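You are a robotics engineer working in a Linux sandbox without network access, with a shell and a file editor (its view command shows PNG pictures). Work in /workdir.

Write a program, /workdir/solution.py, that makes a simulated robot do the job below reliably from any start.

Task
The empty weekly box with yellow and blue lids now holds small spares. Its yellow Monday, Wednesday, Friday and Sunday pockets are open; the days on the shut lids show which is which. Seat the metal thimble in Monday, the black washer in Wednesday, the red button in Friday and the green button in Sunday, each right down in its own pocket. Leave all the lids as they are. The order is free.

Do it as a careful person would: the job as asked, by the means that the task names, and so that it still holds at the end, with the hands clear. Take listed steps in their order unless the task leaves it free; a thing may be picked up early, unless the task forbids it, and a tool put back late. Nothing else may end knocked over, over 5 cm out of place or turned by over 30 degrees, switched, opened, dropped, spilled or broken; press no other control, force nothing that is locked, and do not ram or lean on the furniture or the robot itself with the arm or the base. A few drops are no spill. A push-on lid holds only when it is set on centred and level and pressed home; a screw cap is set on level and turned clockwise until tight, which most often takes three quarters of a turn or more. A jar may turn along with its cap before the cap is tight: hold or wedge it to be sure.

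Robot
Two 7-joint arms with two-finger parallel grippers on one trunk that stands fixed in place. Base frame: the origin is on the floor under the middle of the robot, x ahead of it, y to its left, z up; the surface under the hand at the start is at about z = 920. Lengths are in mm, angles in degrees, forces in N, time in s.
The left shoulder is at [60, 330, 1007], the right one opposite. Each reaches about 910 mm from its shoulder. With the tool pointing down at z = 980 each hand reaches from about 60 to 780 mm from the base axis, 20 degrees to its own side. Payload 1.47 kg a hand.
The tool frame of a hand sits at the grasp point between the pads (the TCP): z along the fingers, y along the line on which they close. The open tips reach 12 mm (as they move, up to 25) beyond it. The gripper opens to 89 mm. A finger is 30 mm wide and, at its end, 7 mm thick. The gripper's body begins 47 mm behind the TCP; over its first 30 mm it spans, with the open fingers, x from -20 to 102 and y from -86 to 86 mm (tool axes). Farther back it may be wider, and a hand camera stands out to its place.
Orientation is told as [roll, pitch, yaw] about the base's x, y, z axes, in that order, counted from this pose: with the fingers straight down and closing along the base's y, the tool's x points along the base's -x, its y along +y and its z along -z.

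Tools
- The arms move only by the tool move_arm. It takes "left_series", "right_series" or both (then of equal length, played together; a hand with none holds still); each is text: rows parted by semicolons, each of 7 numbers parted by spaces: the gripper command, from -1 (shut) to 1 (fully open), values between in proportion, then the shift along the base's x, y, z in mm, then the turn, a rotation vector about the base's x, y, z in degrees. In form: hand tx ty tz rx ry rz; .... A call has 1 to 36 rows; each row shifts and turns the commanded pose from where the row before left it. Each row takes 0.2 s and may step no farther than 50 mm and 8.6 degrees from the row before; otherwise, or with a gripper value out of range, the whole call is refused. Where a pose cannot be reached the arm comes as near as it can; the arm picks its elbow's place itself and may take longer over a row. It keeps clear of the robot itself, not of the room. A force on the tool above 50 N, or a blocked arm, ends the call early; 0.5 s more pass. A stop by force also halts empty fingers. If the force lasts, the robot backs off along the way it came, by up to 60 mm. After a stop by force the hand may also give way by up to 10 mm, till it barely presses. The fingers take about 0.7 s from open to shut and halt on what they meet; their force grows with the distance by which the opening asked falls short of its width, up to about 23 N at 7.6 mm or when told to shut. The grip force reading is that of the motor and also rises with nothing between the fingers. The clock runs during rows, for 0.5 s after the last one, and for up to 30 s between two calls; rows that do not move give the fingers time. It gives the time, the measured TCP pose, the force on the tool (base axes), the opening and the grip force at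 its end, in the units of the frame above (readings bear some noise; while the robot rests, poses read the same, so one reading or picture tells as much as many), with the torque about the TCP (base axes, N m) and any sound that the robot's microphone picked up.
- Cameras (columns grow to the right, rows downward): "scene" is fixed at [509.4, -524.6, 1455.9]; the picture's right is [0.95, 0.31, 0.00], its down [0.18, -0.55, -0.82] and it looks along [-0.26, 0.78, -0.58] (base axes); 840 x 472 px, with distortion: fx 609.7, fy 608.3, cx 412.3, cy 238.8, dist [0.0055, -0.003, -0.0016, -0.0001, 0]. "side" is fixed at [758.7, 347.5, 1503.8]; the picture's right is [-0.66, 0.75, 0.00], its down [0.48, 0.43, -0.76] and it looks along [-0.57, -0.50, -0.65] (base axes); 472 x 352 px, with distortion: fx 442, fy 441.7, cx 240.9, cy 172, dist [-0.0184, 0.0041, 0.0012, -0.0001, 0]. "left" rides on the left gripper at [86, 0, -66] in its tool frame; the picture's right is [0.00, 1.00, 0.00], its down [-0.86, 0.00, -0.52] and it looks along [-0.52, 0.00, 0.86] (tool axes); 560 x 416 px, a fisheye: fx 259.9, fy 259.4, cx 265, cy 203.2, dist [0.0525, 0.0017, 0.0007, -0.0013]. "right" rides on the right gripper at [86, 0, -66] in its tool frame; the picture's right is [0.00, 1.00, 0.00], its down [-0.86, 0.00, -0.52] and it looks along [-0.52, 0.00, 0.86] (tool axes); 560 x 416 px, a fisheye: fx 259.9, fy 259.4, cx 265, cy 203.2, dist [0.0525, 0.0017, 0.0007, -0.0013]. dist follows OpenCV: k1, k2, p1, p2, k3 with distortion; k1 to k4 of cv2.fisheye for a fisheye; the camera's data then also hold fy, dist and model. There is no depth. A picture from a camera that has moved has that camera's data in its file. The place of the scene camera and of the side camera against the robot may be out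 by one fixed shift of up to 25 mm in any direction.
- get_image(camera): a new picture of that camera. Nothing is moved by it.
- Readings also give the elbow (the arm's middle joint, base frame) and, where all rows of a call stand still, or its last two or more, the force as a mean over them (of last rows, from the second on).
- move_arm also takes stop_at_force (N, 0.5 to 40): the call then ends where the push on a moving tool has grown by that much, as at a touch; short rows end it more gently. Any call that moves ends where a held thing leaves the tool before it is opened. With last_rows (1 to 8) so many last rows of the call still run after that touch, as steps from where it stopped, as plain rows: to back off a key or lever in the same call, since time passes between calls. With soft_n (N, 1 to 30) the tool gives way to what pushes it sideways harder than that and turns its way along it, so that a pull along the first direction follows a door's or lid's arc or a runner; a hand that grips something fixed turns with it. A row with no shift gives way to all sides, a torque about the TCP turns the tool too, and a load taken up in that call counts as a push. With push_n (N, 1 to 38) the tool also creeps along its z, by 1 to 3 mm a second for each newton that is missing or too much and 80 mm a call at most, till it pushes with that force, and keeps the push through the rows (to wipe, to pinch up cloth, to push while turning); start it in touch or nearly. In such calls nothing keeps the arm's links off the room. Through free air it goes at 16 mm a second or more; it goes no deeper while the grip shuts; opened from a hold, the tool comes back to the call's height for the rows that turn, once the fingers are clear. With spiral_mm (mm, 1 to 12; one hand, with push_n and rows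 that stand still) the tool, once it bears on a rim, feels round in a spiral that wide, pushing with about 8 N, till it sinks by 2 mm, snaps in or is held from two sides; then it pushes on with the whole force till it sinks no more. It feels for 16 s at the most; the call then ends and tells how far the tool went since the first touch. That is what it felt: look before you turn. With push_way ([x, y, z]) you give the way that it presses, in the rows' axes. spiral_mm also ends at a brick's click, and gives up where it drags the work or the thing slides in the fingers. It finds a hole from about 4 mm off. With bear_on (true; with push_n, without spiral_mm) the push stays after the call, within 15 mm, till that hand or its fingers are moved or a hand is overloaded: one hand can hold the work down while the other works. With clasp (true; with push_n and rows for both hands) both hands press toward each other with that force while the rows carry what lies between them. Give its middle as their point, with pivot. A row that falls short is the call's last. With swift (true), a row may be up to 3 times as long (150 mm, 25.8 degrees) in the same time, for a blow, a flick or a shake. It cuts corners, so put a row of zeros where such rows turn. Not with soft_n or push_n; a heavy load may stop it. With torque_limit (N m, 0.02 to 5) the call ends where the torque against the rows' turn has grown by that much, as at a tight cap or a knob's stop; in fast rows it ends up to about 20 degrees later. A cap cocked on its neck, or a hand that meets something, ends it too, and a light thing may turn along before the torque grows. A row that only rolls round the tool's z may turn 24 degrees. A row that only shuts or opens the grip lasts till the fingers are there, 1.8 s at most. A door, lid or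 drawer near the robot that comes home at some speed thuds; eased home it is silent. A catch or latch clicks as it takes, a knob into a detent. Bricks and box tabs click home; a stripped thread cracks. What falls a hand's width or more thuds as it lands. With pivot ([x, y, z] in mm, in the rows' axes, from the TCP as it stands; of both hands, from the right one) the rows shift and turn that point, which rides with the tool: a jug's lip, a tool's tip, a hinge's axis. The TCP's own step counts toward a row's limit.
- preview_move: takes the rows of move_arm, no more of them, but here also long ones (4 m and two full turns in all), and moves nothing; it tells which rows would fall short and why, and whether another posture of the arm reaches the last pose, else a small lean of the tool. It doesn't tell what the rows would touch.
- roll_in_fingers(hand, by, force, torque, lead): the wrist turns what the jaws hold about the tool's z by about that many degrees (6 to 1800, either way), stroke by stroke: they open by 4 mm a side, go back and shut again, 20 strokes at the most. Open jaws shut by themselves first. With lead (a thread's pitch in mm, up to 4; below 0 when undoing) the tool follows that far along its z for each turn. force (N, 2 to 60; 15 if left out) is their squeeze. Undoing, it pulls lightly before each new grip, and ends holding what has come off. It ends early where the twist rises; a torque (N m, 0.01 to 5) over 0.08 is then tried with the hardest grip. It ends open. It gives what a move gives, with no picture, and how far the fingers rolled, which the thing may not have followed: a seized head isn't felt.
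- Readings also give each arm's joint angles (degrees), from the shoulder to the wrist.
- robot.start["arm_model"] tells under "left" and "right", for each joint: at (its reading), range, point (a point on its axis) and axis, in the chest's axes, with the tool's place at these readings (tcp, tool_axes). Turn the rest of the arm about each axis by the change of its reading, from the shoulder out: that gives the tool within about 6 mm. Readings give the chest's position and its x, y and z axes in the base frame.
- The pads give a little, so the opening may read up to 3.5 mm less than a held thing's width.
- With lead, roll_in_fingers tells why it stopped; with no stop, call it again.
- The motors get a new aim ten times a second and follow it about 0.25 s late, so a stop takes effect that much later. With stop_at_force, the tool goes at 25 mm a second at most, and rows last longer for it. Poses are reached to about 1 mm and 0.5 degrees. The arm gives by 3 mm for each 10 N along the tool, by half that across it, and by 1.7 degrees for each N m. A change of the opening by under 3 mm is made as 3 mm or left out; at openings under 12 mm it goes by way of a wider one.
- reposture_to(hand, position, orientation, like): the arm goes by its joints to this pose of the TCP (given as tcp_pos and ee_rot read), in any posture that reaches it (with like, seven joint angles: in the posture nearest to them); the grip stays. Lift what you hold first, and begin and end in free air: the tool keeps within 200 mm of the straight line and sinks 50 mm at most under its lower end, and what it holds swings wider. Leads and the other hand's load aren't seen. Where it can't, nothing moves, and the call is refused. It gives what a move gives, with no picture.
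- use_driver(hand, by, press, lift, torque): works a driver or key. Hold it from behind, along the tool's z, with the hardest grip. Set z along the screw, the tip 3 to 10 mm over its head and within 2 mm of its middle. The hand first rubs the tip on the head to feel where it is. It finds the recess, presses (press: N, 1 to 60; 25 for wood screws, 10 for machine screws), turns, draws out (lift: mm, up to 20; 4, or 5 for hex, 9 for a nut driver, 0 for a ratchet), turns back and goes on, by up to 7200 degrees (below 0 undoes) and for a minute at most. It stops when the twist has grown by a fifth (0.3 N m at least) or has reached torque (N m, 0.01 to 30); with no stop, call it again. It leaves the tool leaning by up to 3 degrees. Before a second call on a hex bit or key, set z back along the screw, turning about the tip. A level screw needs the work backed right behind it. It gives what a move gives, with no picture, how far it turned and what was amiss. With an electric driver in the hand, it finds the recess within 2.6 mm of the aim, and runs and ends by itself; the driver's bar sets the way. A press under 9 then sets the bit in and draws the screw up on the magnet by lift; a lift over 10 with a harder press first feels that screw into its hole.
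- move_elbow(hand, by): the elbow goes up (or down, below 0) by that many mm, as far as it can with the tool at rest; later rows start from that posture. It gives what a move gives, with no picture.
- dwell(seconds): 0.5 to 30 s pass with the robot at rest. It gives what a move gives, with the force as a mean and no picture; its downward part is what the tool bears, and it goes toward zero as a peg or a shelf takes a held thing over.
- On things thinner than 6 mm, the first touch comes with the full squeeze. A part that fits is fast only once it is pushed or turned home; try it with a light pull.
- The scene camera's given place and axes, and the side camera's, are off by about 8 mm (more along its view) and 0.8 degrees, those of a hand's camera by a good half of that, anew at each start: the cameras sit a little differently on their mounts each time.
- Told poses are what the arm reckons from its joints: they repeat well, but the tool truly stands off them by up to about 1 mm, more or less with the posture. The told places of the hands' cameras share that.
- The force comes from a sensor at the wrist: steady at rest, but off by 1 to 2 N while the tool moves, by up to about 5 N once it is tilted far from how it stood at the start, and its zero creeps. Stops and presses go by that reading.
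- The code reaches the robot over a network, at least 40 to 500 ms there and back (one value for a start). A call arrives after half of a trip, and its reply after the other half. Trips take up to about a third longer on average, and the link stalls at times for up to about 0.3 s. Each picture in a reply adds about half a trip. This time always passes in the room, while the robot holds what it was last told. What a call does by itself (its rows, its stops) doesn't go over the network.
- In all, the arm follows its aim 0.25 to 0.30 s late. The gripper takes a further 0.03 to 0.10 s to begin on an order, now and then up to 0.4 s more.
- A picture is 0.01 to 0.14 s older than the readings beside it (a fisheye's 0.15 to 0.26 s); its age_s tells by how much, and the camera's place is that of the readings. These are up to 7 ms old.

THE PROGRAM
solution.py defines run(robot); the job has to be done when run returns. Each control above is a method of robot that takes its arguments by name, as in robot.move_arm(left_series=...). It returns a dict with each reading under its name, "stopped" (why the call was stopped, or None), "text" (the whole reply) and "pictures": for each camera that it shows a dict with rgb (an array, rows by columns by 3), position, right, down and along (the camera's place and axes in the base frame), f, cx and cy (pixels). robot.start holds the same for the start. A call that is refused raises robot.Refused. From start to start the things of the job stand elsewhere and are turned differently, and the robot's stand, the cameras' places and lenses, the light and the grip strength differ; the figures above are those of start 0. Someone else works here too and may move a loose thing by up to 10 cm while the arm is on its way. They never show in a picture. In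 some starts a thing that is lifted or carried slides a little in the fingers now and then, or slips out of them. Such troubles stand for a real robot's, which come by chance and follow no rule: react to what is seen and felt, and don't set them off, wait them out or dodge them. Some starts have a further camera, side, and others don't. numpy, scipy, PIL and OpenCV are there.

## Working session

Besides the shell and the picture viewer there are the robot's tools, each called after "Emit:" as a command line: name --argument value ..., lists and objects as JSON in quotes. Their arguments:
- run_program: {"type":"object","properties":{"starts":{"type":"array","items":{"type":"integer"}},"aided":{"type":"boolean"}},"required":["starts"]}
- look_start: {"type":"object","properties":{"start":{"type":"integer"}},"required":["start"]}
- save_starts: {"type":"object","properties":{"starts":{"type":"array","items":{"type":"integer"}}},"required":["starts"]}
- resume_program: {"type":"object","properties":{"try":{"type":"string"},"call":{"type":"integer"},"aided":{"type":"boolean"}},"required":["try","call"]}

Start 0 reads:
time_s: 0.0
left_tcp_pos: [351.2, 173.0, 1186.5]
left_ee_rot: [0.0, 0.0, -0.1]
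left_force: [0.0, 0.0, 0.0]
left_wrist_torque: [0.0, 0.0, 0.0]
left_width: 88.8
left_finger_force: 0.1
left_joint angles: [53.7, -25.1, -17.2, 103.2, -7.4, 100.8, -143.4]
left_elbow: [26.0, 402.9, 1294.0]
right_tcp_pos: [363.7, -144.5, 1239.0]
right_ee_rot: [0.0, 0.0, 0.0]
right_force: [0.0, 0.0, 0.0]
right_wrist_torque: [0.0, 0.0, 0.0]
right_width: 88.8
right_finger_force: 0.1
right_joint angles: [62.8, -15.7, -23.3, 85.5, -6.5, 108.9, -141.9]
right_elbow: [62.9, -368.9, 1302.2]
chest position: [0.1, -0.1, 1007.0]
chest axes: [[1.0, -0.0002, 0.0], [0.0002, 1.0, 0.0], [0.0, 0.0, 1.0]]
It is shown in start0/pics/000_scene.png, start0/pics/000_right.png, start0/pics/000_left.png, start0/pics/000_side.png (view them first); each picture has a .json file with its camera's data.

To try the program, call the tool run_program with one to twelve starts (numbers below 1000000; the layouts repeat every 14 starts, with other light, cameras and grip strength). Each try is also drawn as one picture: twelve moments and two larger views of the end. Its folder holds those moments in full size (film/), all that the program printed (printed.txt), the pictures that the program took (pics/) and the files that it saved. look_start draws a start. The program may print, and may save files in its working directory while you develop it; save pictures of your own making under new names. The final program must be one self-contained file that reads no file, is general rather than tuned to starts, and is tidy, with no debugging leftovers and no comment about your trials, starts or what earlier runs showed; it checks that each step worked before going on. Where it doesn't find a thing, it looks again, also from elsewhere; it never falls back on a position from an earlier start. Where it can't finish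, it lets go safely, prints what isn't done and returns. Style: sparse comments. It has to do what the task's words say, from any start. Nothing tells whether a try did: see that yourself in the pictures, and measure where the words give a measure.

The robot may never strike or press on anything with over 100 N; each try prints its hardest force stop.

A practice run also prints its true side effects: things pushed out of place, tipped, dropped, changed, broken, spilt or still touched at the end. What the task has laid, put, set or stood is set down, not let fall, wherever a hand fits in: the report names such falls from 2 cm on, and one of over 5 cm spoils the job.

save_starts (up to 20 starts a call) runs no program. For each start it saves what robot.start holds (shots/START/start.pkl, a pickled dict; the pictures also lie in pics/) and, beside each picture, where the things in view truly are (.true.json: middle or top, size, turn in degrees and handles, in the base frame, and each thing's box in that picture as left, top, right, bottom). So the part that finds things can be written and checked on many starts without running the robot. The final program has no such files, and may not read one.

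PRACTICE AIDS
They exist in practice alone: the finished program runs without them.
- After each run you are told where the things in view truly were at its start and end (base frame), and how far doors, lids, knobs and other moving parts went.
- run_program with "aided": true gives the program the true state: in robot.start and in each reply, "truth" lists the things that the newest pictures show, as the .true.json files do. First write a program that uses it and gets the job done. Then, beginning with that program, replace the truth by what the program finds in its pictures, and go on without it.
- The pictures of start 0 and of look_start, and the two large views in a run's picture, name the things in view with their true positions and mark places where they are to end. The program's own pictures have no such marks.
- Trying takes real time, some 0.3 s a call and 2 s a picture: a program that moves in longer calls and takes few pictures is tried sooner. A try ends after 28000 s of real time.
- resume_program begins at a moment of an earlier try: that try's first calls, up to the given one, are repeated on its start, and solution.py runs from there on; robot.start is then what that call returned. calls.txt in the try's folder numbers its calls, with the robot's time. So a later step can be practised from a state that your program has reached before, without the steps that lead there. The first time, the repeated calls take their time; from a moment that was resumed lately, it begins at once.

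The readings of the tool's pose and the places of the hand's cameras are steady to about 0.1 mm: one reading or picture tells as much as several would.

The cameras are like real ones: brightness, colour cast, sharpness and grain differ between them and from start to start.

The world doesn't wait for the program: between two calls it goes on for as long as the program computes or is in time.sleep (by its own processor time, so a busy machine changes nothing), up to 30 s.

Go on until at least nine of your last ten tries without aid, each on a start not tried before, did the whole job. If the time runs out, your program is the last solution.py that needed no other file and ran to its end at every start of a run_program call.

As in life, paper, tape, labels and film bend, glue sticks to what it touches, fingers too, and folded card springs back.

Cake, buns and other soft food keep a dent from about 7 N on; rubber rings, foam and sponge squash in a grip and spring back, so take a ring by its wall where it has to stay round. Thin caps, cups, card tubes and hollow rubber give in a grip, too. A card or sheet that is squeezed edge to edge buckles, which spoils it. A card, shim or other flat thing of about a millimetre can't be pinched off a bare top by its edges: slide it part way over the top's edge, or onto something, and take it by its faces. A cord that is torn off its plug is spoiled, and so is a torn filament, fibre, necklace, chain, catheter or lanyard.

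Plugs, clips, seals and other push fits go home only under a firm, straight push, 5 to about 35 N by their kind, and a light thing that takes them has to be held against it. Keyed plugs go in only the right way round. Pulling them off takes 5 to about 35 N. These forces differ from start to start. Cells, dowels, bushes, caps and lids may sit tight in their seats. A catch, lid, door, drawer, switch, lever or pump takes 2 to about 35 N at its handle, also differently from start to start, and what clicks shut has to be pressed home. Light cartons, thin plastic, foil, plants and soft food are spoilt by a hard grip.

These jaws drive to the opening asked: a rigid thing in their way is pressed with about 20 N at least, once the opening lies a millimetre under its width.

```bash
cd /workdir; ls -laR . | head -50; cat start0/pics/*.json; nproc; python3 -V; python3 -c "import cv2, scipy, numpy; print(cv2.__version__, scipy.__version__, numpy.__version__)"
```

```text
.:
total 16
drwxr-xr-x  4 agent agent 4096 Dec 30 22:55 .
drwxr-xr-x 22 root  root  4096 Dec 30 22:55 ..
drwxr-xr-x  2 agent agent 4096 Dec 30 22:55 pics
drwxr-xr-x  3 agent agent 4096 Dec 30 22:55 start0

./pics:
total 8
drwxr-xr-x 2 agent agent 4096 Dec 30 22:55 .
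drwxr-xr-x 4 agent agent 4096 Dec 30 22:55 ..

./start0:
total 12
drwxr-xr-x 3 agent agent 4096 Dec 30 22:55 .
drwxr-xr-x 4 agent agent 4096 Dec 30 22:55 ..
drwxr-xr-x 2 agent agent 4096 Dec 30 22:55 pics

./start0/pics:
total 1616
drwxr-xr-x 2 agent agent   4096 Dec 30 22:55 .
drwxr-xr-x 3 agent agent   4096 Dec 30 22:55 ..
-rw-r--r-- 1 agent agent    270 Jan  1  1970 000_left.json
-rw-r--r-- 1 agent agent 358548 Jan  1  1970 000_left.png
-rw-r--r-- 1 agent agent    269 Jan  1  1970 000_right.json
-rw-r--r-- 1 agent agent 354883 Jan  1  1970 000_right.png
-rw-r--r-- 1 agent agent    272 Jan  1  1970 000_scene.json
-rw-r--r-- 1 agent agent 638416 Jan  1  1970 000_scene.png
-rw-r--r-- 1 agent agent    275 Jan  1  1970 000_side.json
-rw-r--r-- 1 agent agent 270413 Jan  1  1970 000_side.png
{"position": [263.9, 172.9, 1252.6], "right": [0.0026, 1.0, 0.0002], "down": [0.8559, -0.0023, 0.5171], "along": [0.5171, -0.0012, -0.8559], "f": 259.9, "cx": 265.0, "cy": 203.2, "fy": 259.4, "dist": [0.0525, 0.0017, 0.0007, -0.0013], "model": "fisheye", "age_s": 0.205}{"position": [276.6, -144.8, 1304.5], "right": [0.001, 1.0, -0.0003], "down": [0.8559, -0.0007, 0.517], "along": [0.517, -0.0008, -0.8559], "f": 259.9, "cx": 265.0, "cy": 203.2, "fy": 259.4, "dist": [0.0525, 0.0017, 0.0007, -0.0013], "model": "fisheye", "age_s": 0.188}{"position": [509.4, -524.6, 1455.9], "right": [0.95, 0.3123, 0.0], "down": [0.1799, -0.5472, -0.8174], "along": [-0.2552, 0.7766, -0.576], "f": 609.7, "cx": 412.3, "cy": 238.8, "fy": 608.3, "dist": [0.0055, -0.003, -0.0016, -0.0001, 0], "model": "radial", "age_s": 0.043}{"position": [758.7, 347.5, 1503.8], "right": [-0.6605, 0.7508, 0.0], "down": [0.4847, 0.4264, -0.7638], "along": [-0.5734, -0.5045, -0.6455], "f": 442.0, "cx": 240.9, "cy": 172.0, "fy": 441.7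, "dist": [-0.0184, 0.0041, 0.0012, -0.0001, 0], "model": "radial", "age_s": 0.034}2
Python 3.13.15
4.12.0 1.16.1 2.3.5
```

View /workdir/start0/pics/000_scene.png

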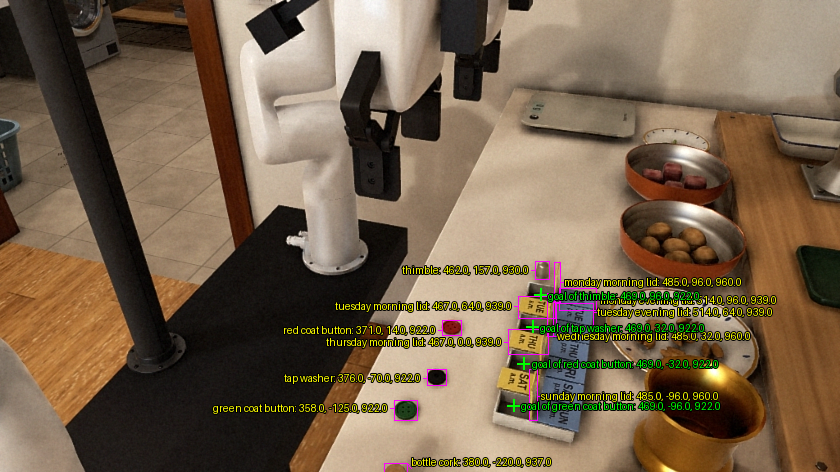

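View /workdir/start0/pics/000_right.png

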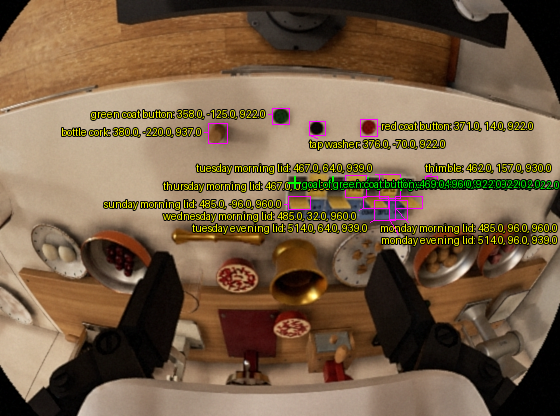

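View /workdir/start0/pics/000_left.png

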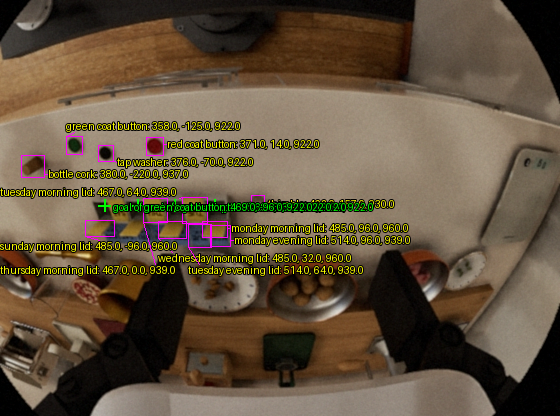

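View /workdir/start0/pics/000_side.png

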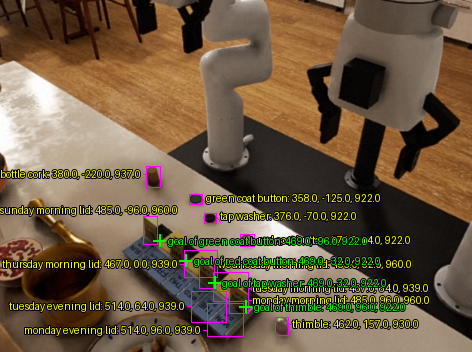

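Emit:
save_starts --starts '[0,1,2,3,4,5,6,7,8,9,10,11,12,13]'

```text
shots/0: start.pkl, pics/000_scene.true.json, pics/000_right.true.json, pics/000_left.true.json, pics/000_side.true.json
shots/1: start.pkl, pics/000_scene.true.json, pics/000_right.true.json, pics/000_left.true.json, pics/000_side.true.json
shots/2: start.pkl, pics/000_scene.true.json, pics/000_right.true.json, pics/000_left.true.json, pics/000_side.true.json
shots/3: start.pkl, pics/000_scene.true.json, pics/000_right.true.json, pics/000_left.true.json, pics/000_side.true.json
shots/4: start.pkl, pics/000_scene.true.json, pics/000_right.true.json, pics/000_left.true.json, pics/000_side.true.json
shots/5: start.pkl, pics/000_scene.true.json, pics/000_right.true.json, pics/000_left.true.json, pics/000_side.true.json
shots/6: start.pkl, pics/000_scene.true.json, pics/000_right.true.json, pics/000_left.true.json, pics/000_side.true.json
shots/7: start.pkl, pics/000_scene.true.json, pics/000_right.true.json, pics/000_left.true.json, pics/000_side.true.json
shots/8: start.pkl, pics/000_scene.true.json, pics/000_right.true.json, pics/000_left.true.json, pics/000_side.true.json
shots/9: start.pkl, pics/000_scene.true.json, pics/000_right.true.json, pics/000_left.true.json, pics/000_side.true.json
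shots/10: start.pkl, pics/000_scene.true.json, pics/000_right.true.json, pics/000_left.true.json, pics/000_side.true.json
shots/11: start.pkl, pics/000_scene.true.json, pics/000_right.true.json, pics/000_left.true.json, pics/000_side.true.json
shots/12: start.pkl, pics/000_scene.true.json, pics/000_right.true.json, pics/000_left.true.json, pics/000_side.true.json
shots/13: start.pkl, pics/000_scene.true.json, pics/000_right.true.json, pics/000_left.true.json, pics/000_side.true.json
```

```bash
cd /workdir; ls -R shots/0 shots/1; python3 -c "
import pickle, json
s=pickle.load(open('shots/0/start.pkl','rb'))
for k,v in s.items():
    if k=='pictures':
        for c,p in v.items():
            print(c,{a:(b if a!='rgb' else b.shape) for a,b in p.items()})
    else: print(k, repr(v))
"; cat shots/0/pics/000_scene.true.json
```

```text
shots/0:
pics
start.pkl

shots/0/pics:
000_left.json
000_left.png
000_left.true.json
000_right.json
000_right.png
000_right.true.json
000_scene.json
000_scene.png
000_scene.true.json
000_side.json
000_side.png
000_side.true.json

shots/1:
pics
start.pkl

shots/1/pics:
000_left.json
000_left.png
000_left.true.json
000_right.json
000_right.png
000_right.true.json
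000_scene.json
000_scene.png
000_scene.true.json
000_side.json
000_side.png
000_side.true.json
stopped None
text 'time_s: 0.0\nleft_tcp_pos: [351.2, 173.0, 1186.5]\nleft_ee_rot: [0.0, 0.0, -0.1]\nleft_force: [0.0, 0.0, 0.0]\nleft_wrist_torque: [0.0, 0.0, 0.0]\nleft_width: 88.8\nleft_finger_force: 0.1\nleft_joint angles: [53.7, -25.1, -17.2, 103.2, -7.4, 100.8, -143.4]\nleft_elbow: [26.0, 402.9, 1294.0]\nright_tcp_pos: [363.7, -144.5, 1239.0]\nright_ee_rot: [0.0, 0.0, 0.0]\nright_force: [0.0, 0.0, 0.0]\nright_wrist_torque: [0.0, 0.0, 0.0]\nright_width: 88.8\nright_finger_force: 0.1\nright_joint angles: [62.8, -15.7, -23.3, 85.5, -6.5, 108.9, -141.9]\nright_elbow: [62.9, -368.9, 1302.2]\nchest position: [0.1, -0.1, 1007.0]\nchest axes: [[1.0, -0.0002, 0.0], [0.0002, 1.0, 0.0], [0.0, 0.0, 1.0]]'
time_s 0.0
left_tcp_pos [351.2, 173.0, 1186.5]
left_ee_rot [0.0, 0.0, -0.1]
left_force [0.0, 0.0, 0.0]
left_wrist_torque [0.0, 0.0, 0.0]
left_width 88.8
left_finger_force 0.1
left_joint angles [53.7, -25.1, -17.2, 103.2, -7.4, 100.8, -143.4]
left_elbow [26.0, 402.9, 1294.0]
right_tcp_pos [363.7, -144.5, 1239.0]
right_ee_rot [0.0, 0.0, 0.0]
right_force [0.0, 0.0, 0.0]
right_wrist_torque [0.0, 0.0, 0.0]
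right_width 88.8
right_finger_force 0.1
right_joint angles [62.8, -15.7, -23.3, 85.5, -6.5, 108.9, -141.9]
right_elbow [62.9, -368.9, 1302.2]
chest position [0.1, -0.1, 1007.0]
chest axes [[1.0, -0.0002, 0.0], [0.0002, 1.0, 0.0], [0.0, 0.0, 1.0]]
scene {'position': array([ 509.4, -524.6, 1455.9]), 'right': array([0.95  , 0.3123, 0.    ]), 'down': array([ 0.1799, -0.5472, -0.8174]), 'along': array([-0.2552,  0.7766, -0.576 ]), 'f': 609.7, 'cx': 412.3, 'cy': 238.8, 'fy': 608.3, 'dist': array([ 0.0055, -0.003 , -0.0016, -0.0001,  0.    ]), 'model': 'radial', 'age_s': 0.043, 'rgb': (472, 840, 3)}
right {'position': array([ 276.6, -144.8, 1304.5]), 'right': array([ 1.e-03,  1.e+00, -3.e-04]), 'down': array([ 8.559e-01, -7.000e-04,  5.170e-01]), 'along': array([ 5.170e-01, -8.000e-04, -8.559e-01]), 'f': 259.9, 'cx': 265.0, 'cy': 203.2, 'fy': 259.4, 'dist': array([ 0.0525,  0.0017,  0.0007, -0.0013]), 'model': 'fisheye', 'age_s': 0.188, 'rgb': (416, 560, 3)}
left {'position': array([ 263.9,  172.9, 1252.6]), 'right': array([2.6e-03, 1.0e+00, 2.0e-04]), 'down': array([ 0.8559, -0.0023,  0.5171]), 'along': array([ 0.5171, -0.0012, -0.8559]), 'f': 259.9, 'cx': 265.0, 'cy': 203.2, 'fy': 259.4, 'dist': array([ 0.0525,  0.0017,  0.0007, -0.0013]), 'model': 'fisheye', 'age_s': 0.205, 'rgb': (416, 560, 3)}
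side {'position': array([ 758.7,  347.5, 1503.8]), 'right': array([-0.6605,  0.7508,  0.    ]), 'down': array([ 0.4847,  0.4264, -0.7638]), 'along': array([-0.5734, -0.5045, -0.6455]), 'f': 442.0, 'cx': 240.9, 'cy': 172.0, 'fy': 441.7, 'dist': array([-0.0184,  0.0041,  0.0012, -0.0001,  0.    ]), 'model': 'radial', 'age_s': 0.034, 'rgb': (352, 472, 3)}
arm_model {'left': {'at': [53.74, -25.1, -17.23, 103.2, -7.35, 100.81, -143.39], 'range': [[-175.0, 175.0], [-116.0, 118.0], [-175.0, 175.0], [-3.0, 181.0], [-175.0, 175.0], [-95.0, 178.0], [-175.0, 175.0]], 'point': [[60.0, 330.0, 0.0], [60.0, 330.0, 0.0], [-13.5, 430.2, 265.3], [25.9, 402.8, 286.6], [290.1, 218.5, 426.3], [290.1, 218.5, 426.3], [351.1, 173.1, 329.3]], 'axis': [[0.0, 0.0, -1.0], [0.8063, 0.5915, 0.0], [0.2509, -0.342, -0.9056], [0.6115, 0.7812, -0.1256], [-0.7879, 0.5865, -0.1876], [0.5971, 0.8022, 0.0001], [-0.0001, 0.0, 1.0]], 'slides': [False, False, False, False, False, False, False], 'tcp': [351.1, 173.1, 179.6], 'tool_axes': [[-1.0, 0.001, -0.0001], [0.001, 1.0, 0.0], [0.0001, 0.0, -1.0]]}, 'right': {'at': [62.76, -15.75, -23.32, 85.49, -6.53, 108.94, -141.92], 'range': [[-175.0, 175.0], [-116.0, 118.0], [-175.0, 175.0], [-3.0, 181.0], [-175.0, 175.0], [-95.0, 178.0], [-175.0, 175.0]], 'point': [[60.0, -330.0, 0.0], [60.0, -330.0, 0.0], [23.6, -400.7, 282.0], [63.3, -369.0, 295.1], [304.1, -191.4, 479.0], [304.1, -191.4, 479.0], [363.9, -144.5, 381.9]], 'axis': [[0.0, 0.0, 1.0], [-0.8891, 0.4577, 0.0], [-0.1242, -0.2413, 0.9625], [-0.642, 0.7591, 0.1075], [0.7444, 0.5837, 0.3242], [-0.617, 0.787, -0.0001], [-0.0002, -0.0003, -1.0]], 'slides': [False, False, False, False, False, False, False], 'tcp': [363.8, -144.6, 232.1], 'tool_axes': [[-1.0, -0.0003, 0.0002], [-0.0003, 1.0, -0.0003], [-0.0002, -0.0003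, -1.0]]}}
{"time_s": 0.0, "things": [{"name": "thimble", "centre": [462.0, 157.0, 930.0], "size": [19.0, 19.0, 21.0], "yaw": 177.0, "tilt": 0, "foot_top_z": [920.0, 941.0], "box": [535, 261, 549, 279]}, {"name": "monday morning cell", "top": [469.0, 96.0, 922.0], "size": [28.0, 32.0], "yaw": -90.0}, {"name": "tap washer", "centre": [376.0, -70.0, 922.0], "size": [22.0, 22.0, 4.0], "yaw": -59.0, "tilt": 0, "foot_top_z": [920.0, 924.0], "box": [427, 369, 446, 385]}, {"name": "wednesday morning cell", "top": [469.0, 32.0, 922.0], "size": [28.0, 32.0], "yaw": -90.0}, {"name": "red coat button", "centre": [371.0, 14.0, 922.0], "size": [25.0, 25.0, 4.0], "yaw": -44.0, "tilt": 0, "foot_top_z": [920.0, 924.0], "box": [442, 320, 461, 335]}, {"name": "friday morning cell", "top": [469.0, -32.0, 922.0], "size": [28.0, 32.0], "yaw": -90.0}, {"name": "green coat button", "centre": [358.0, -125.0, 922.0], "size": [25.0, 25.0, 4.0], "yaw": -71.0, "tilt": 0, "foot_top_z": [920.0, 924.0], "box": [394, 400, 417, 420]}, {"name": "sunday morning cell", "top": [469.0, -96.0, 922.0], "size": [28.0, 32.0], "yaw": -90.0}, {"name": "monday morning lid", "centre": [485.0, 96.0, 960.0], "handles": [[484.0, 96.0, 979.0]], "moves": "turns", "axis": [0.0, 1.0, 0.0], "pivot": [487.0, 96.0, 939.0], "now": 85.0, "shut_open": [0.0, 85.0], "box": [554, 262, 560, 302]}, {"name": "tuesday morning lid", "centre": [467.0, 64.0, 939.0], "handles": [[447.0, 64.0, 939.0]], "moves": "turns", "axis": [0.0, 1.0, 0.0], "pivot": [487.0, 64.0, 939.0], "now": -0.0, "shut_open": [0.0, 85.0], "box": [518, 296, 555, 318]}, {"name": "wednesday morning lid", "centre": [485.0, 32.0, 960.0], "handles": [[484.0, 32.0, 979.0]], "moves": "turns", "axis": [0.0, 1.0, 0.0], "pivot": [487.0, 32.0, 939.0], "now": 85.0, "shut_open":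 [0.0, 85.0], "box": [547, 293, 553, 336]}, {"name": "monday evening lid", "centre": [514.0, 96.0, 939.0], "handles": [[533.0, 96.0, 939.0]], "moves": "turns", "axis": [0.0, -1.0, 0.0], "pivot": [493.0, 96.0, 939.0], "now": -0.0, "shut_open": [0.0, 85.0], "box": [559, 288, 596, 310]}, {"name": "sunday morning lid", "centre": [485.0, -96.0, 960.0], "handles": [[483.0, -96.0, 979.0]], "moves": "turns", "axis": [0.0, 1.0, 0.0], "pivot": [487.0, -96.0, 939.0], "now": 85.0, "shut_open": [0.0, 85.0], "box": [529, 369, 537, 420]}, {"name": "bottle cork", "centre": [380.0, -220.0, 937.0], "size": [24.0, 24.0, 34.0], "yaw": -90.0, "tilt": 0, "foot_top_z": [920.0, 954.0], "box": [384, 463, 407, 480]}, {"name": "tuesday evening lid", "centre": [514.0, 64.0, 939.0], "handles": [[533.0, 64.0, 939.0]], "moves": "turns", "axis": [0.0, -1.0, 0.0], "pivot": [493.0, 64.0, 939.0], "now": -0.0, "shut_open": [0.0, 85.0], "box": [556, 303, 593, 326]}, {"name": "thursday morning lid", "centre": [467.0, 0.0, 939.0], "handles": [[447.0, 0.0, 939.0]], "moves": "turns", "axis": [0.0, 1.0, 0.0], "pivot": [487.0, 0.0, 939.0], "now": -0.0, "shut_open": [0.0, 85.0], "box": [508, 329, 548, 354]}]}
```

```bash
cd /workdir; cat > summ.py <<'E'
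import json,glob,pickle,sys
for s in map(int,sys.argv[1:]):
    T={}
    for f in glob.glob(f'shots/{s}/pics/*.true.json'):
        for t in json.load(open(f))['things']:
            T[t['name']]=t
    st=pickle.load(open(f'shots/{s}/start.pkl','rb'))
    print('==',s,list(st['pictures']),st['left_tcp_pos'],st['right_tcp_pos'],st['left_ee_rot'],st['chest position'], st['pictures']['scene']['position'])
    for n,t in T.items():
        if 'lid' in n and 'pivot' in t:
            if n.startswith('monday'): print('   ',n,t['centre'],t['pivot'],t['now'],t['handles'])
            continue
        print('   ',n,t.get('centre',t.get('top')),t.get('size'),t.get('yaw'),t.get('tilt'))
E
python3 summ.py 0 1 2 3 4 5 6 7 8 9 10 11 12 13
python3 - <<'E'
from PIL import Image
for cam,w,h,n in (('scene',840,472,2),('left',560,416,3),('right',560,416,3)):
  for part in (0,1):
    ids=list(range(part*8,min(14,part*8+8))) if cam=='scene' else list(range(part*9,min(14,part*9+9)))
    M=Image.new('RGB',(w*n,h*((len(ids)+n-1)//n)))
    for i,s in enumerate(ids):
        M.paste(Image.open(f'/workdir/shots/{s}/pics/000_{cam}.png'),((i%n)*w,(i//n)*h))
    M.save(f'/tmp/m_{cam}{part}.png')
E
```

```text
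== 0 ['scene', 'right', 'left', 'side'] [351.2, 173.0, 1186.5] [363.7, -144.5, 1239.0] [0.0, 0.0, -0.1] [0.1, -0.1, 1007.0] [ 509.4 -524.6 1455.9]
    thimble [462.0, 157.0, 930.0] [19.0, 19.0, 21.0] 177.0 0
    monday morning cell [469.0, 96.0, 922.0] [28.0, 32.0] -90.0 None
    tap washer [376.0, -70.0, 922.0] [22.0, 22.0, 4.0] -59.0 0
    wednesday morning cell [469.0, 32.0, 922.0] [28.0, 32.0] -90.0 None
    red coat button [371.0, 14.0, 922.0] [25.0, 25.0, 4.0] -44.0 0
    friday morning cell [469.0, -32.0, 922.0] [28.0, 32.0] -90.0 None
    green coat button [358.0, -125.0, 922.0] [25.0, 25.0, 4.0] -71.0 0
    sunday morning cell [469.0, -96.0, 922.0] [28.0, 32.0] -90.0 None
    monday morning lid [485.0, 96.0, 960.0] [487.0, 96.0, 939.0] 85.0 [[484.0, 96.0, 979.0]]
    monday evening lid [514.0, 96.0, 939.0] [493.0, 96.0, 939.0] -0.0 [[533.0, 96.0, 939.0]]
    bottle cork [380.0, -220.0, 937.0] [24.0, 24.0, 34.0] -90.0 0
== 1 ['scene', 'right', 'left', 'side'] [336.9, 198.9, 1186.5] [387.5, -58.1, 1220.8] [0.0, 0.0, 0.0] [0.1, -0.1, 1007.0] [ 599.4 -359.9 1545.1]
    thimble [425.0, 266.0, 930.0] [19.0, 19.0, 21.0] 46.0 0
    monday morning cell [469.0, 146.0, 922.0] [28.0, 32.0] -90.0 None
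    tap washer [356.0, 12.0, 922.0] [22.0, 22.0, 4.0] 59.0 0
    wednesday morning cell [469.0, 82.0, 922.0] [28.0, 32.0] -90.0 None
    red coat button [342.0, 171.0, 922.0] [25.0, 25.0, 4.0] 39.0 0
    friday morning cell [469.0, 18.0, 922.0] [28.0, 32.0] -90.0 None
    green coat button [396.0, -31.0, 922.0] [25.0, 25.0, 4.0] 47.0 0
    sunday morning cell [469.0, -46.0, 922.0] [28.0, 32.0] -90.0 None
    monday morning lid [485.0, 146.0, 960.0] [487.0, 146.0, 939.0] 85.0 [[484.0, 146.0, 979.0]]
    bottle cork [380.0, -170.0, 937.0] [24.0, 24.0, 34.0] -90.0 0
    monday evening lid [514.0, 146.0, 939.0] [493.0, 146.0, 939.0] -0.0 [[533.0, 146.0, 939.0]]
== 2 ['scene', 'right', 'left', 'side'] [374.4, 115.4, 1164.1] [351.0, -174.1, 1152.9] [0.0, 0.0, 0.0] [0.0, 0.1, 1007.0] [ 661.7  346.9 1583.4]
    thimble [438.0, 20.0, 930.0] [19.0, 19.0, 21.0] 72.0 0
    monday morning cell [569.0, 46.0, 922.0] [28.0, 32.0] -90.0 None
    tap washer [447.0, -80.0, 922.0] [22.0, 22.0, 4.0] -91.0 0
    wednesday morning cell [569.0, -18.0, 922.0] [28.0, 32.0] -90.0 None
    red coat button [478.0, -37.0, 922.0] [25.0, 25.0, 4.0] 76.0 0
    friday morning cell [569.0, -82.0, 922.0] [28.0, 32.0] -90.0 None
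    green coat button [451.0, -230.0, 922.0] [25.0, 25.0, 4.0] 168.0 0
    sunday morning cell [569.0, -146.0, 922.0] [28.0, 32.0] -90.0 None
    bottle cork [480.0, -270.0, 937.0] [24.0, 24.0, 34.0] -90.0 0
    monday morning lid [585.0, 46.0, 960.0] [587.0, 46.0, 939.0] 85.0 [[584.0, 46.0, 979.0]]
== 3 ['scene', 'right', 'left', 'side'] [367.9, 134.6, 1185.3] [320.3, -224.4, 1173.3] [0.0, 0.0, 0.1] [-0.1, 0.2, 1006.7] [ 619.2 -347.  1661.9]
    thimble [395.0, 44.0, 930.0] [19.0, 19.0, 21.0] -156.0 0
    monday morning cell [519.0, 46.0, 922.0] [28.0, 32.0] -90.0 None
    tap washer [363.0, -104.0, 922.0] [22.0, 22.0, 4.0] -62.0 0
    wednesday morning cell [519.0, -18.0, 922.0] [28.0, 32.0] -90.0 None
    red coat button [397.0, -19.0, 922.0] [25.0, 25.0, 4.0] 17.0 0
    friday morning cell [519.0, -82.0, 922.0] [28.0, 32.0] -90.0 None
    green coat button [369.0, -230.0, 922.0] [25.0, 25.0, 4.0] 37.0 0
    sunday morning cell [519.0, -146.0, 922.0] [28.0, 32.0] -90.0 None
    bottle cork [430.0, -270.0, 937.0] [24.0, 24.0, 34.0] -90.0 0
    monday morning lid [535.0, 46.0, 960.0] [537.0, 46.0, 939.0] 85.0 [[534.0, 46.0, 979.0]]
    monday evening lid [564.0, 46.0, 939.0] [543.0, 46.0, 939.0] -0.0 [[583.0, 46.0, 939.0]]
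== 4 ['scene', 'right', 'left', 'side'] [371.0, 125.7, 1159.9] [364.2, -142.7, 1252.8] [0.0, 0.1, 0.0] [0.2, -0.1, 1006.8] [ 640.7  314.6 1687.2]
    thimble [434.0, 131.0, 930.0] [19.0, 19.0, 21.0] -52.0 0
    monday morning cell [569.0, 46.0, 922.0] [28.0, 32.0] -90.0 None
    tap washer [467.0, -32.0, 922.0] [22.0, 22.0, 4.0] -148.0 0
    wednesday morning cell [569.0, -18.0, 922.0] [28.0, 32.0] -90.0 None
    red coat button [431.0, 40.0, 922.0] [25.0, 25.0, 4.0] -146.0 0
    friday morning cell [569.0, -82.0, 922.0] [28.0, 32.0] -90.0 None
    green coat button [567.0, -195.0, 922.0] [25.0, 25.0, 4.0] 115.0 0
    sunday morning cell [569.0, -146.0, 922.0] [28.0, 32.0] -90.0 None
    monday morning lid [585.0, 46.0, 960.0] [587.0, 46.0, 939.0] 85.0 [[584.0, 46.0, 979.0]]
    monday evening lid [614.0, 46.0, 939.0] [593.0, 46.0, 939.0] -0.0 [[633.0, 46.0, 939.0]]
== 5 ['scene', 'right', 'left', 'side'] [374.8, 111.4, 1238.2] [357.5, -159.8, 1151.8] [0.0, 0.0, 0.0] [-0.2, -0.1, 1007.0] [ 851.8 -434.7 1457.1]
    thimble [571.0, 131.0, 930.0] [19.0, 19.0, 21.0] 142.0 0
    monday morning cell [519.0, 46.0, 922.0] [28.0, 32.0] -90.0 None
    tap washer [470.0, -78.0, 922.0] [22.0, 22.0, 4.0] -113.0 0
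    wednesday morning cell [519.0, -18.0, 922.0] [28.0, 32.0] -90.0 None
    red coat button [408.0, 32.0, 922.0] [25.0, 25.0, 4.0] -80.0 0
    friday morning cell [519.0, -82.0, 922.0] [28.0, 32.0] -90.0 None
    green coat button [535.0, -193.0, 922.0] [25.0, 25.0, 4.0] -85.0 0
    sunday morning cell [519.0, -146.0, 922.0] [28.0, 32.0] -90.0 None
    bottle cork [430.0, -270.0, 937.0] [24.0, 24.0, 34.0] -90.0 0
== 6 ['scene', 'right', 'left', 'side'] [341.2, 191.2, 1255.8] [369.2, -129.2, 1232.4] [0.0, 0.0, -0.2] [-0.0, -0.1, 1007.0] [ 677.1  663.3 1862.7]
    thimble [380.0, 189.0, 930.0] [19.0, 19.0, 21.0] -86.0 0
    monday morning cell [519.0, 96.0, 922.0] [28.0, 32.0] -90.0 None
    tap washer [466.0, 23.0, 922.0] [22.0, 22.0, 4.0] 58.0 0
    wednesday morning cell [519.0, 32.0, 922.0] [28.0, 32.0] -90.0 None
    red coat button [452.0, 104.0, 922.0] [25.0, 25.0, 4.0] -28.0 0
    friday morning cell [519.0, -32.0, 922.0] [28.0, 32.0] -90.0 None
    green coat button [409.0, -146.0, 922.0] [25.0, 25.0, 4.0] 136.0 0
    sunday morning cell [519.0, -96.0, 922.0] [28.0, 32.0] -90.0 None
    bottle cork [430.0, -220.0, 937.0] [24.0, 24.0, 34.0] -90.0 0
== 7 ['scene', 'right', 'left', 'side'] [358.0, 158.2, 1149.6] [373.2, -117.6, 1231.8] [0.0, 0.0, 0.0] [-0.2, 0.0, 1006.9] [ 707.7  316.4 1619.9]
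    thimble [405.0, 95.0, 930.0] [19.0, 19.0, 21.0] 120.0 0
    monday morning cell [519.0, 96.0, 922.0] [28.0, 32.0] -90.0 None
    tap washer [389.0, 28.0, 922.0] [22.0, 22.0, 4.0] 75.0 0
    wednesday morning cell [519.0, 32.0, 922.0] [28.0, 32.0] -90.0 None
    red coat button [463.0, 47.0, 922.0] [25.0, 25.0, 4.0] -81.0 0
    friday morning cell [519.0, -32.0, 922.0] [28.0, 32.0] -90.0 None
    green coat button [394.0, -11.0, 922.0] [25.0, 25.0, 4.0] 47.0 0
    sunday morning cell [519.0, -96.0, 922.0] [28.0, 32.0] -90.0 None
    monday morning lid [535.0, 96.0, 960.0] [537.0, 96.0, 939.0] 85.0 [[534.0, 96.0, 979.0]]
    monday evening lid [564.0, 96.0, 939.0] [543.0, 96.0, 939.0] -0.0 [[583.0, 96.0, 939.0]]
    bottle cork [430.0, -220.0, 937.0] [24.0, 24.0, 34.0] -90.0 0
== 8 ['scene', 'right', 'left', 'side'] [362.0, 148.3, 1209.4] [361.1, -152.3, 1253.4] [0.1, 0.0, -0.1] [-0.1, 0.0, 1007.1] [ 185.2  647.  1443.9]
    thimble [380.0, 230.0, 930.0] [19.0, 19.0, 21.0] -4.0 0
    monday morning cell [469.0, 96.0, 922.0] [28.0, 32.0] -90.0 None
    tap washer [330.0, -44.0, 922.0] [22.0, 22.0, 4.0] -168.0 0
    wednesday morning cell [469.0, 32.0, 922.0] [28.0, 32.0] -90.0 None
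    red coat button [335.0, 48.0, 922.0] [25.0, 25.0, 4.0] 39.0 0
    friday morning cell [469.0, -32.0, 922.0] [28.0, 32.0] -90.0 None
    green coat button [415.0, -105.0, 922.0] [25.0, 25.0, 4.0] -117.0 0
    sunday morning cell [469.0, -96.0, 922.0] [28.0, 32.0] -90.0 None
    monday morning lid [485.0, 96.0, 960.0] [487.0, 96.0, 939.0] 85.0 [[484.0, 96.0, 979.0]]
    monday evening lid [514.0, 96.0, 939.0] [493.0, 96.0, 939.0] -0.0 [[533.0, 96.0, 939.0]]
    bottle cork [380.0, -220.0, 937.0] [24.0, 24.0, 34.0] -90.0 0
== 9 ['scene', 'right', 'left', 'side'] [353.9, 166.9, 1182.9] [357.6, -159.2, 1210.3] [0.0, 0.0, -0.1] [-0.1, -0.0, 1006.9] [ 708.3  347.1 1585.4]
    thimble [362.0, 69.0, 930.0] [19.0, 19.0, 21.0] 26.0 0
    monday morning cell [519.0, 96.0, 922.0] [28.0, 32.0] -90.0 None
    tap washer [392.0, -6.0, 922.0] [22.0, 22.0, 4.0] 109.0 0
    wednesday morning cell [519.0, 32.0, 922.0] [28.0, 32.0] -90.0 None
    red coat button [453.0, 20.0, 922.0] [25.0, 25.0, 4.0] 0.0 0
    friday morning cell [519.0, -32.0, 922.0] [28.0, 32.0] -90.0 None
    green coat button [411.0, -67.0, 922.0] [25.0, 25.0, 4.0] 22.0 0
    sunday morning cell [519.0, -96.0, 922.0] [28.0, 32.0] -90.0 None
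    bottle cork [430.0, -220.0, 937.0] [24.0, 24.0, 34.0] -90.0 0
    monday morning lid [535.0, 96.0, 960.0] [537.0, 96.0, 939.0] 85.0 [[534.0, 96.0, 979.0]]
    monday evening lid [564.0, 96.0, 939.0] [543.0, 96.0, 939.0] -0.0 [[583.0, 96.0, 939.0]]
== 10 ['scene', 'right', 'left', 'side'] [345.2, 184.9, 1163.0] [373.2, -116.9, 1187.4] [0.0, 0.0, 0.0] [-0.1, 0.0, 1007.2] [ 668.3 -308.1 1618.7]
    thimble [510.0, 155.0, 930.0] [19.0, 19.0, 21.0] 163.0 0
    monday morning cell [569.0, 146.0, 922.0] [28.0, 32.0] -90.0 None
    tap washer [435.0, 8.0, 922.0] [22.0, 22.0, 4.0] 55.0 0
    wednesday morning cell [569.0, 82.0, 922.0] [28.0, 32.0] -90.0 None
    red coat button [428.0, 80.0, 922.0] [25.0, 25.0, 4.0] -87.0 0
    friday morning cell [569.0, 18.0, 922.0] [28.0, 32.0] -90.0 None
    green coat button [501.0, -13.0, 922.0] [25.0, 25.0, 4.0] -79.0 0
    sunday morning cell [569.0, -46.0, 922.0] [28.0, 32.0] -90.0 None
    bottle cork [480.0, -170.0, 937.0] [24.0, 24.0, 34.0] -90.0 0
    monday morning lid [585.0, 146.0, 960.0] [587.0, 146.0, 939.0] 85.0 [[584.0, 146.0, 979.0]]
== 11 ['scene', 'right', 'left', 'side'] [365.4, 140.3, 1189.2] [334.7, -204.2, 1242.2] [0.0, 0.0, -0.1] [-0.1, 0.0, 1006.9] [ 618.7 -353.  1657.4]
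    thimble [359.0, 105.0, 930.0] [19.0, 19.0, 21.0] 103.0 0
    monday morning cell [469.0, 96.0, 922.0] [28.0, 32.0] -90.0 None
    tap washer [419.0, -126.0, 922.0] [22.0, 22.0, 4.0] 124.0 0
    wednesday morning cell [469.0, 32.0, 922.0] [28.0, 32.0] -90.0 None
    red coat button [347.0, 39.0, 922.0] [25.0, 25.0, 4.0] -165.0 0
    friday morning cell [469.0, -32.0, 922.0] [28.0, 32.0] -90.0 None
    green coat button [464.0, -194.0, 922.0] [25.0, 25.0, 4.0] 119.0 0
    sunday morning cell [469.0, -96.0, 922.0] [28.0, 32.0] -90.0 None
    monday morning lid [485.0, 96.0, 960.0] [487.0, 96.0, 939.0] 85.0 [[484.0, 96.0, 979.0]]
    monday evening lid [514.0, 96.0, 939.0] [493.0, 96.0, 939.0] -0.0 [[533.0, 96.0, 939.0]]
    bottle cork [380.0, -220.0, 937.0] [24.0, 24.0, 34.0] -90.0 0
== 12 ['scene', 'right', 'left', 'side'] [354.5, 166.5, 1151.7] [367.4, -134.9, 1185.0] [0.0, 0.0, 0.0] [0.0, -0.1, 1007.0] [ 679.4 -443.8 1519.8]
    thimble [494.0, 184.0, 930.0] [19.0, 19.0, 21.0] 57.0 0
    monday morning cell [519.0, 96.0, 922.0] [28.0, 32.0] -90.0 None
    tap washer [402.0, -14.0, 922.0] [22.0, 22.0, 4.0] -92.0 0
    wednesday morning cell [519.0, 32.0, 922.0] [28.0, 32.0] -90.0 None
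    red coat button [385.0, 91.0, 922.0] [25.0, 25.0, 4.0] 65.0 0
    friday morning cell [519.0, -32.0, 922.0] [28.0, 32.0] -90.0 None
    green coat button [449.0, -168.0, 922.0] [25.0, 25.0, 4.0] 41.0 0
    sunday morning cell [519.0, -96.0, 922.0] [28.0, 32.0] -90.0 None
    bottle cork [430.0, -220.0, 937.0] [24.0, 24.0, 34.0] -90.0 0
    monday morning lid [535.0, 96.0, 960.0] [537.0, 96.0, 939.0] 85.0 [[534.0, 96.0, 979.0]]
    monday evening lid [564.0, 96.0, 939.0] [543.0, 96.0, 939.0] -0.0 [[583.0, 96.0, 939.0]]
== 13 ['scene', 'right', 'left', 'side'] [307.9, 88.7, 1250.1] [326.8, -216.2, 1228.6] [0.0, 0.0, 0.0] [0.1, -0.0, 1007.0] [ 679.2 -469.  1618.9]
    thimble [447.0, 24.0, 930.0] [19.0, 19.0, 21.0] -38.0 0
    monday morning cell [569.0, 46.0, 922.0] [28.0, 32.0] -90.0 None
    tap washer [509.0, -72.0, 922.0] [22.0, 22.0, 4.0] -101.0 0
    wednesday morning cell [569.0, -18.0, 922.0] [28.0, 32.0] -90.0 None
    red coat button [457.0, -36.0, 922.0] [25.0, 25.0, 4.0] -18.0 0
    friday morning cell [569.0, -82.0, 922.0] [28.0, 32.0] -90.0 None
    green coat button [577.0, -203.0, 922.0] [25.0, 25.0, 4.0] -52.0 0
    sunday morning cell [569.0, -146.0, 922.0] [28.0, 32.0] -90.0 None
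    bottle cork [480.0, -270.0, 937.0] [24.0, 24.0, 34.0] -90.0 0
    monday morning lid [585.0, 46.0, 960.0] [587.0, 46.0, 939.0] 85.0 [[584.0, 46.0, 979.0]]
```

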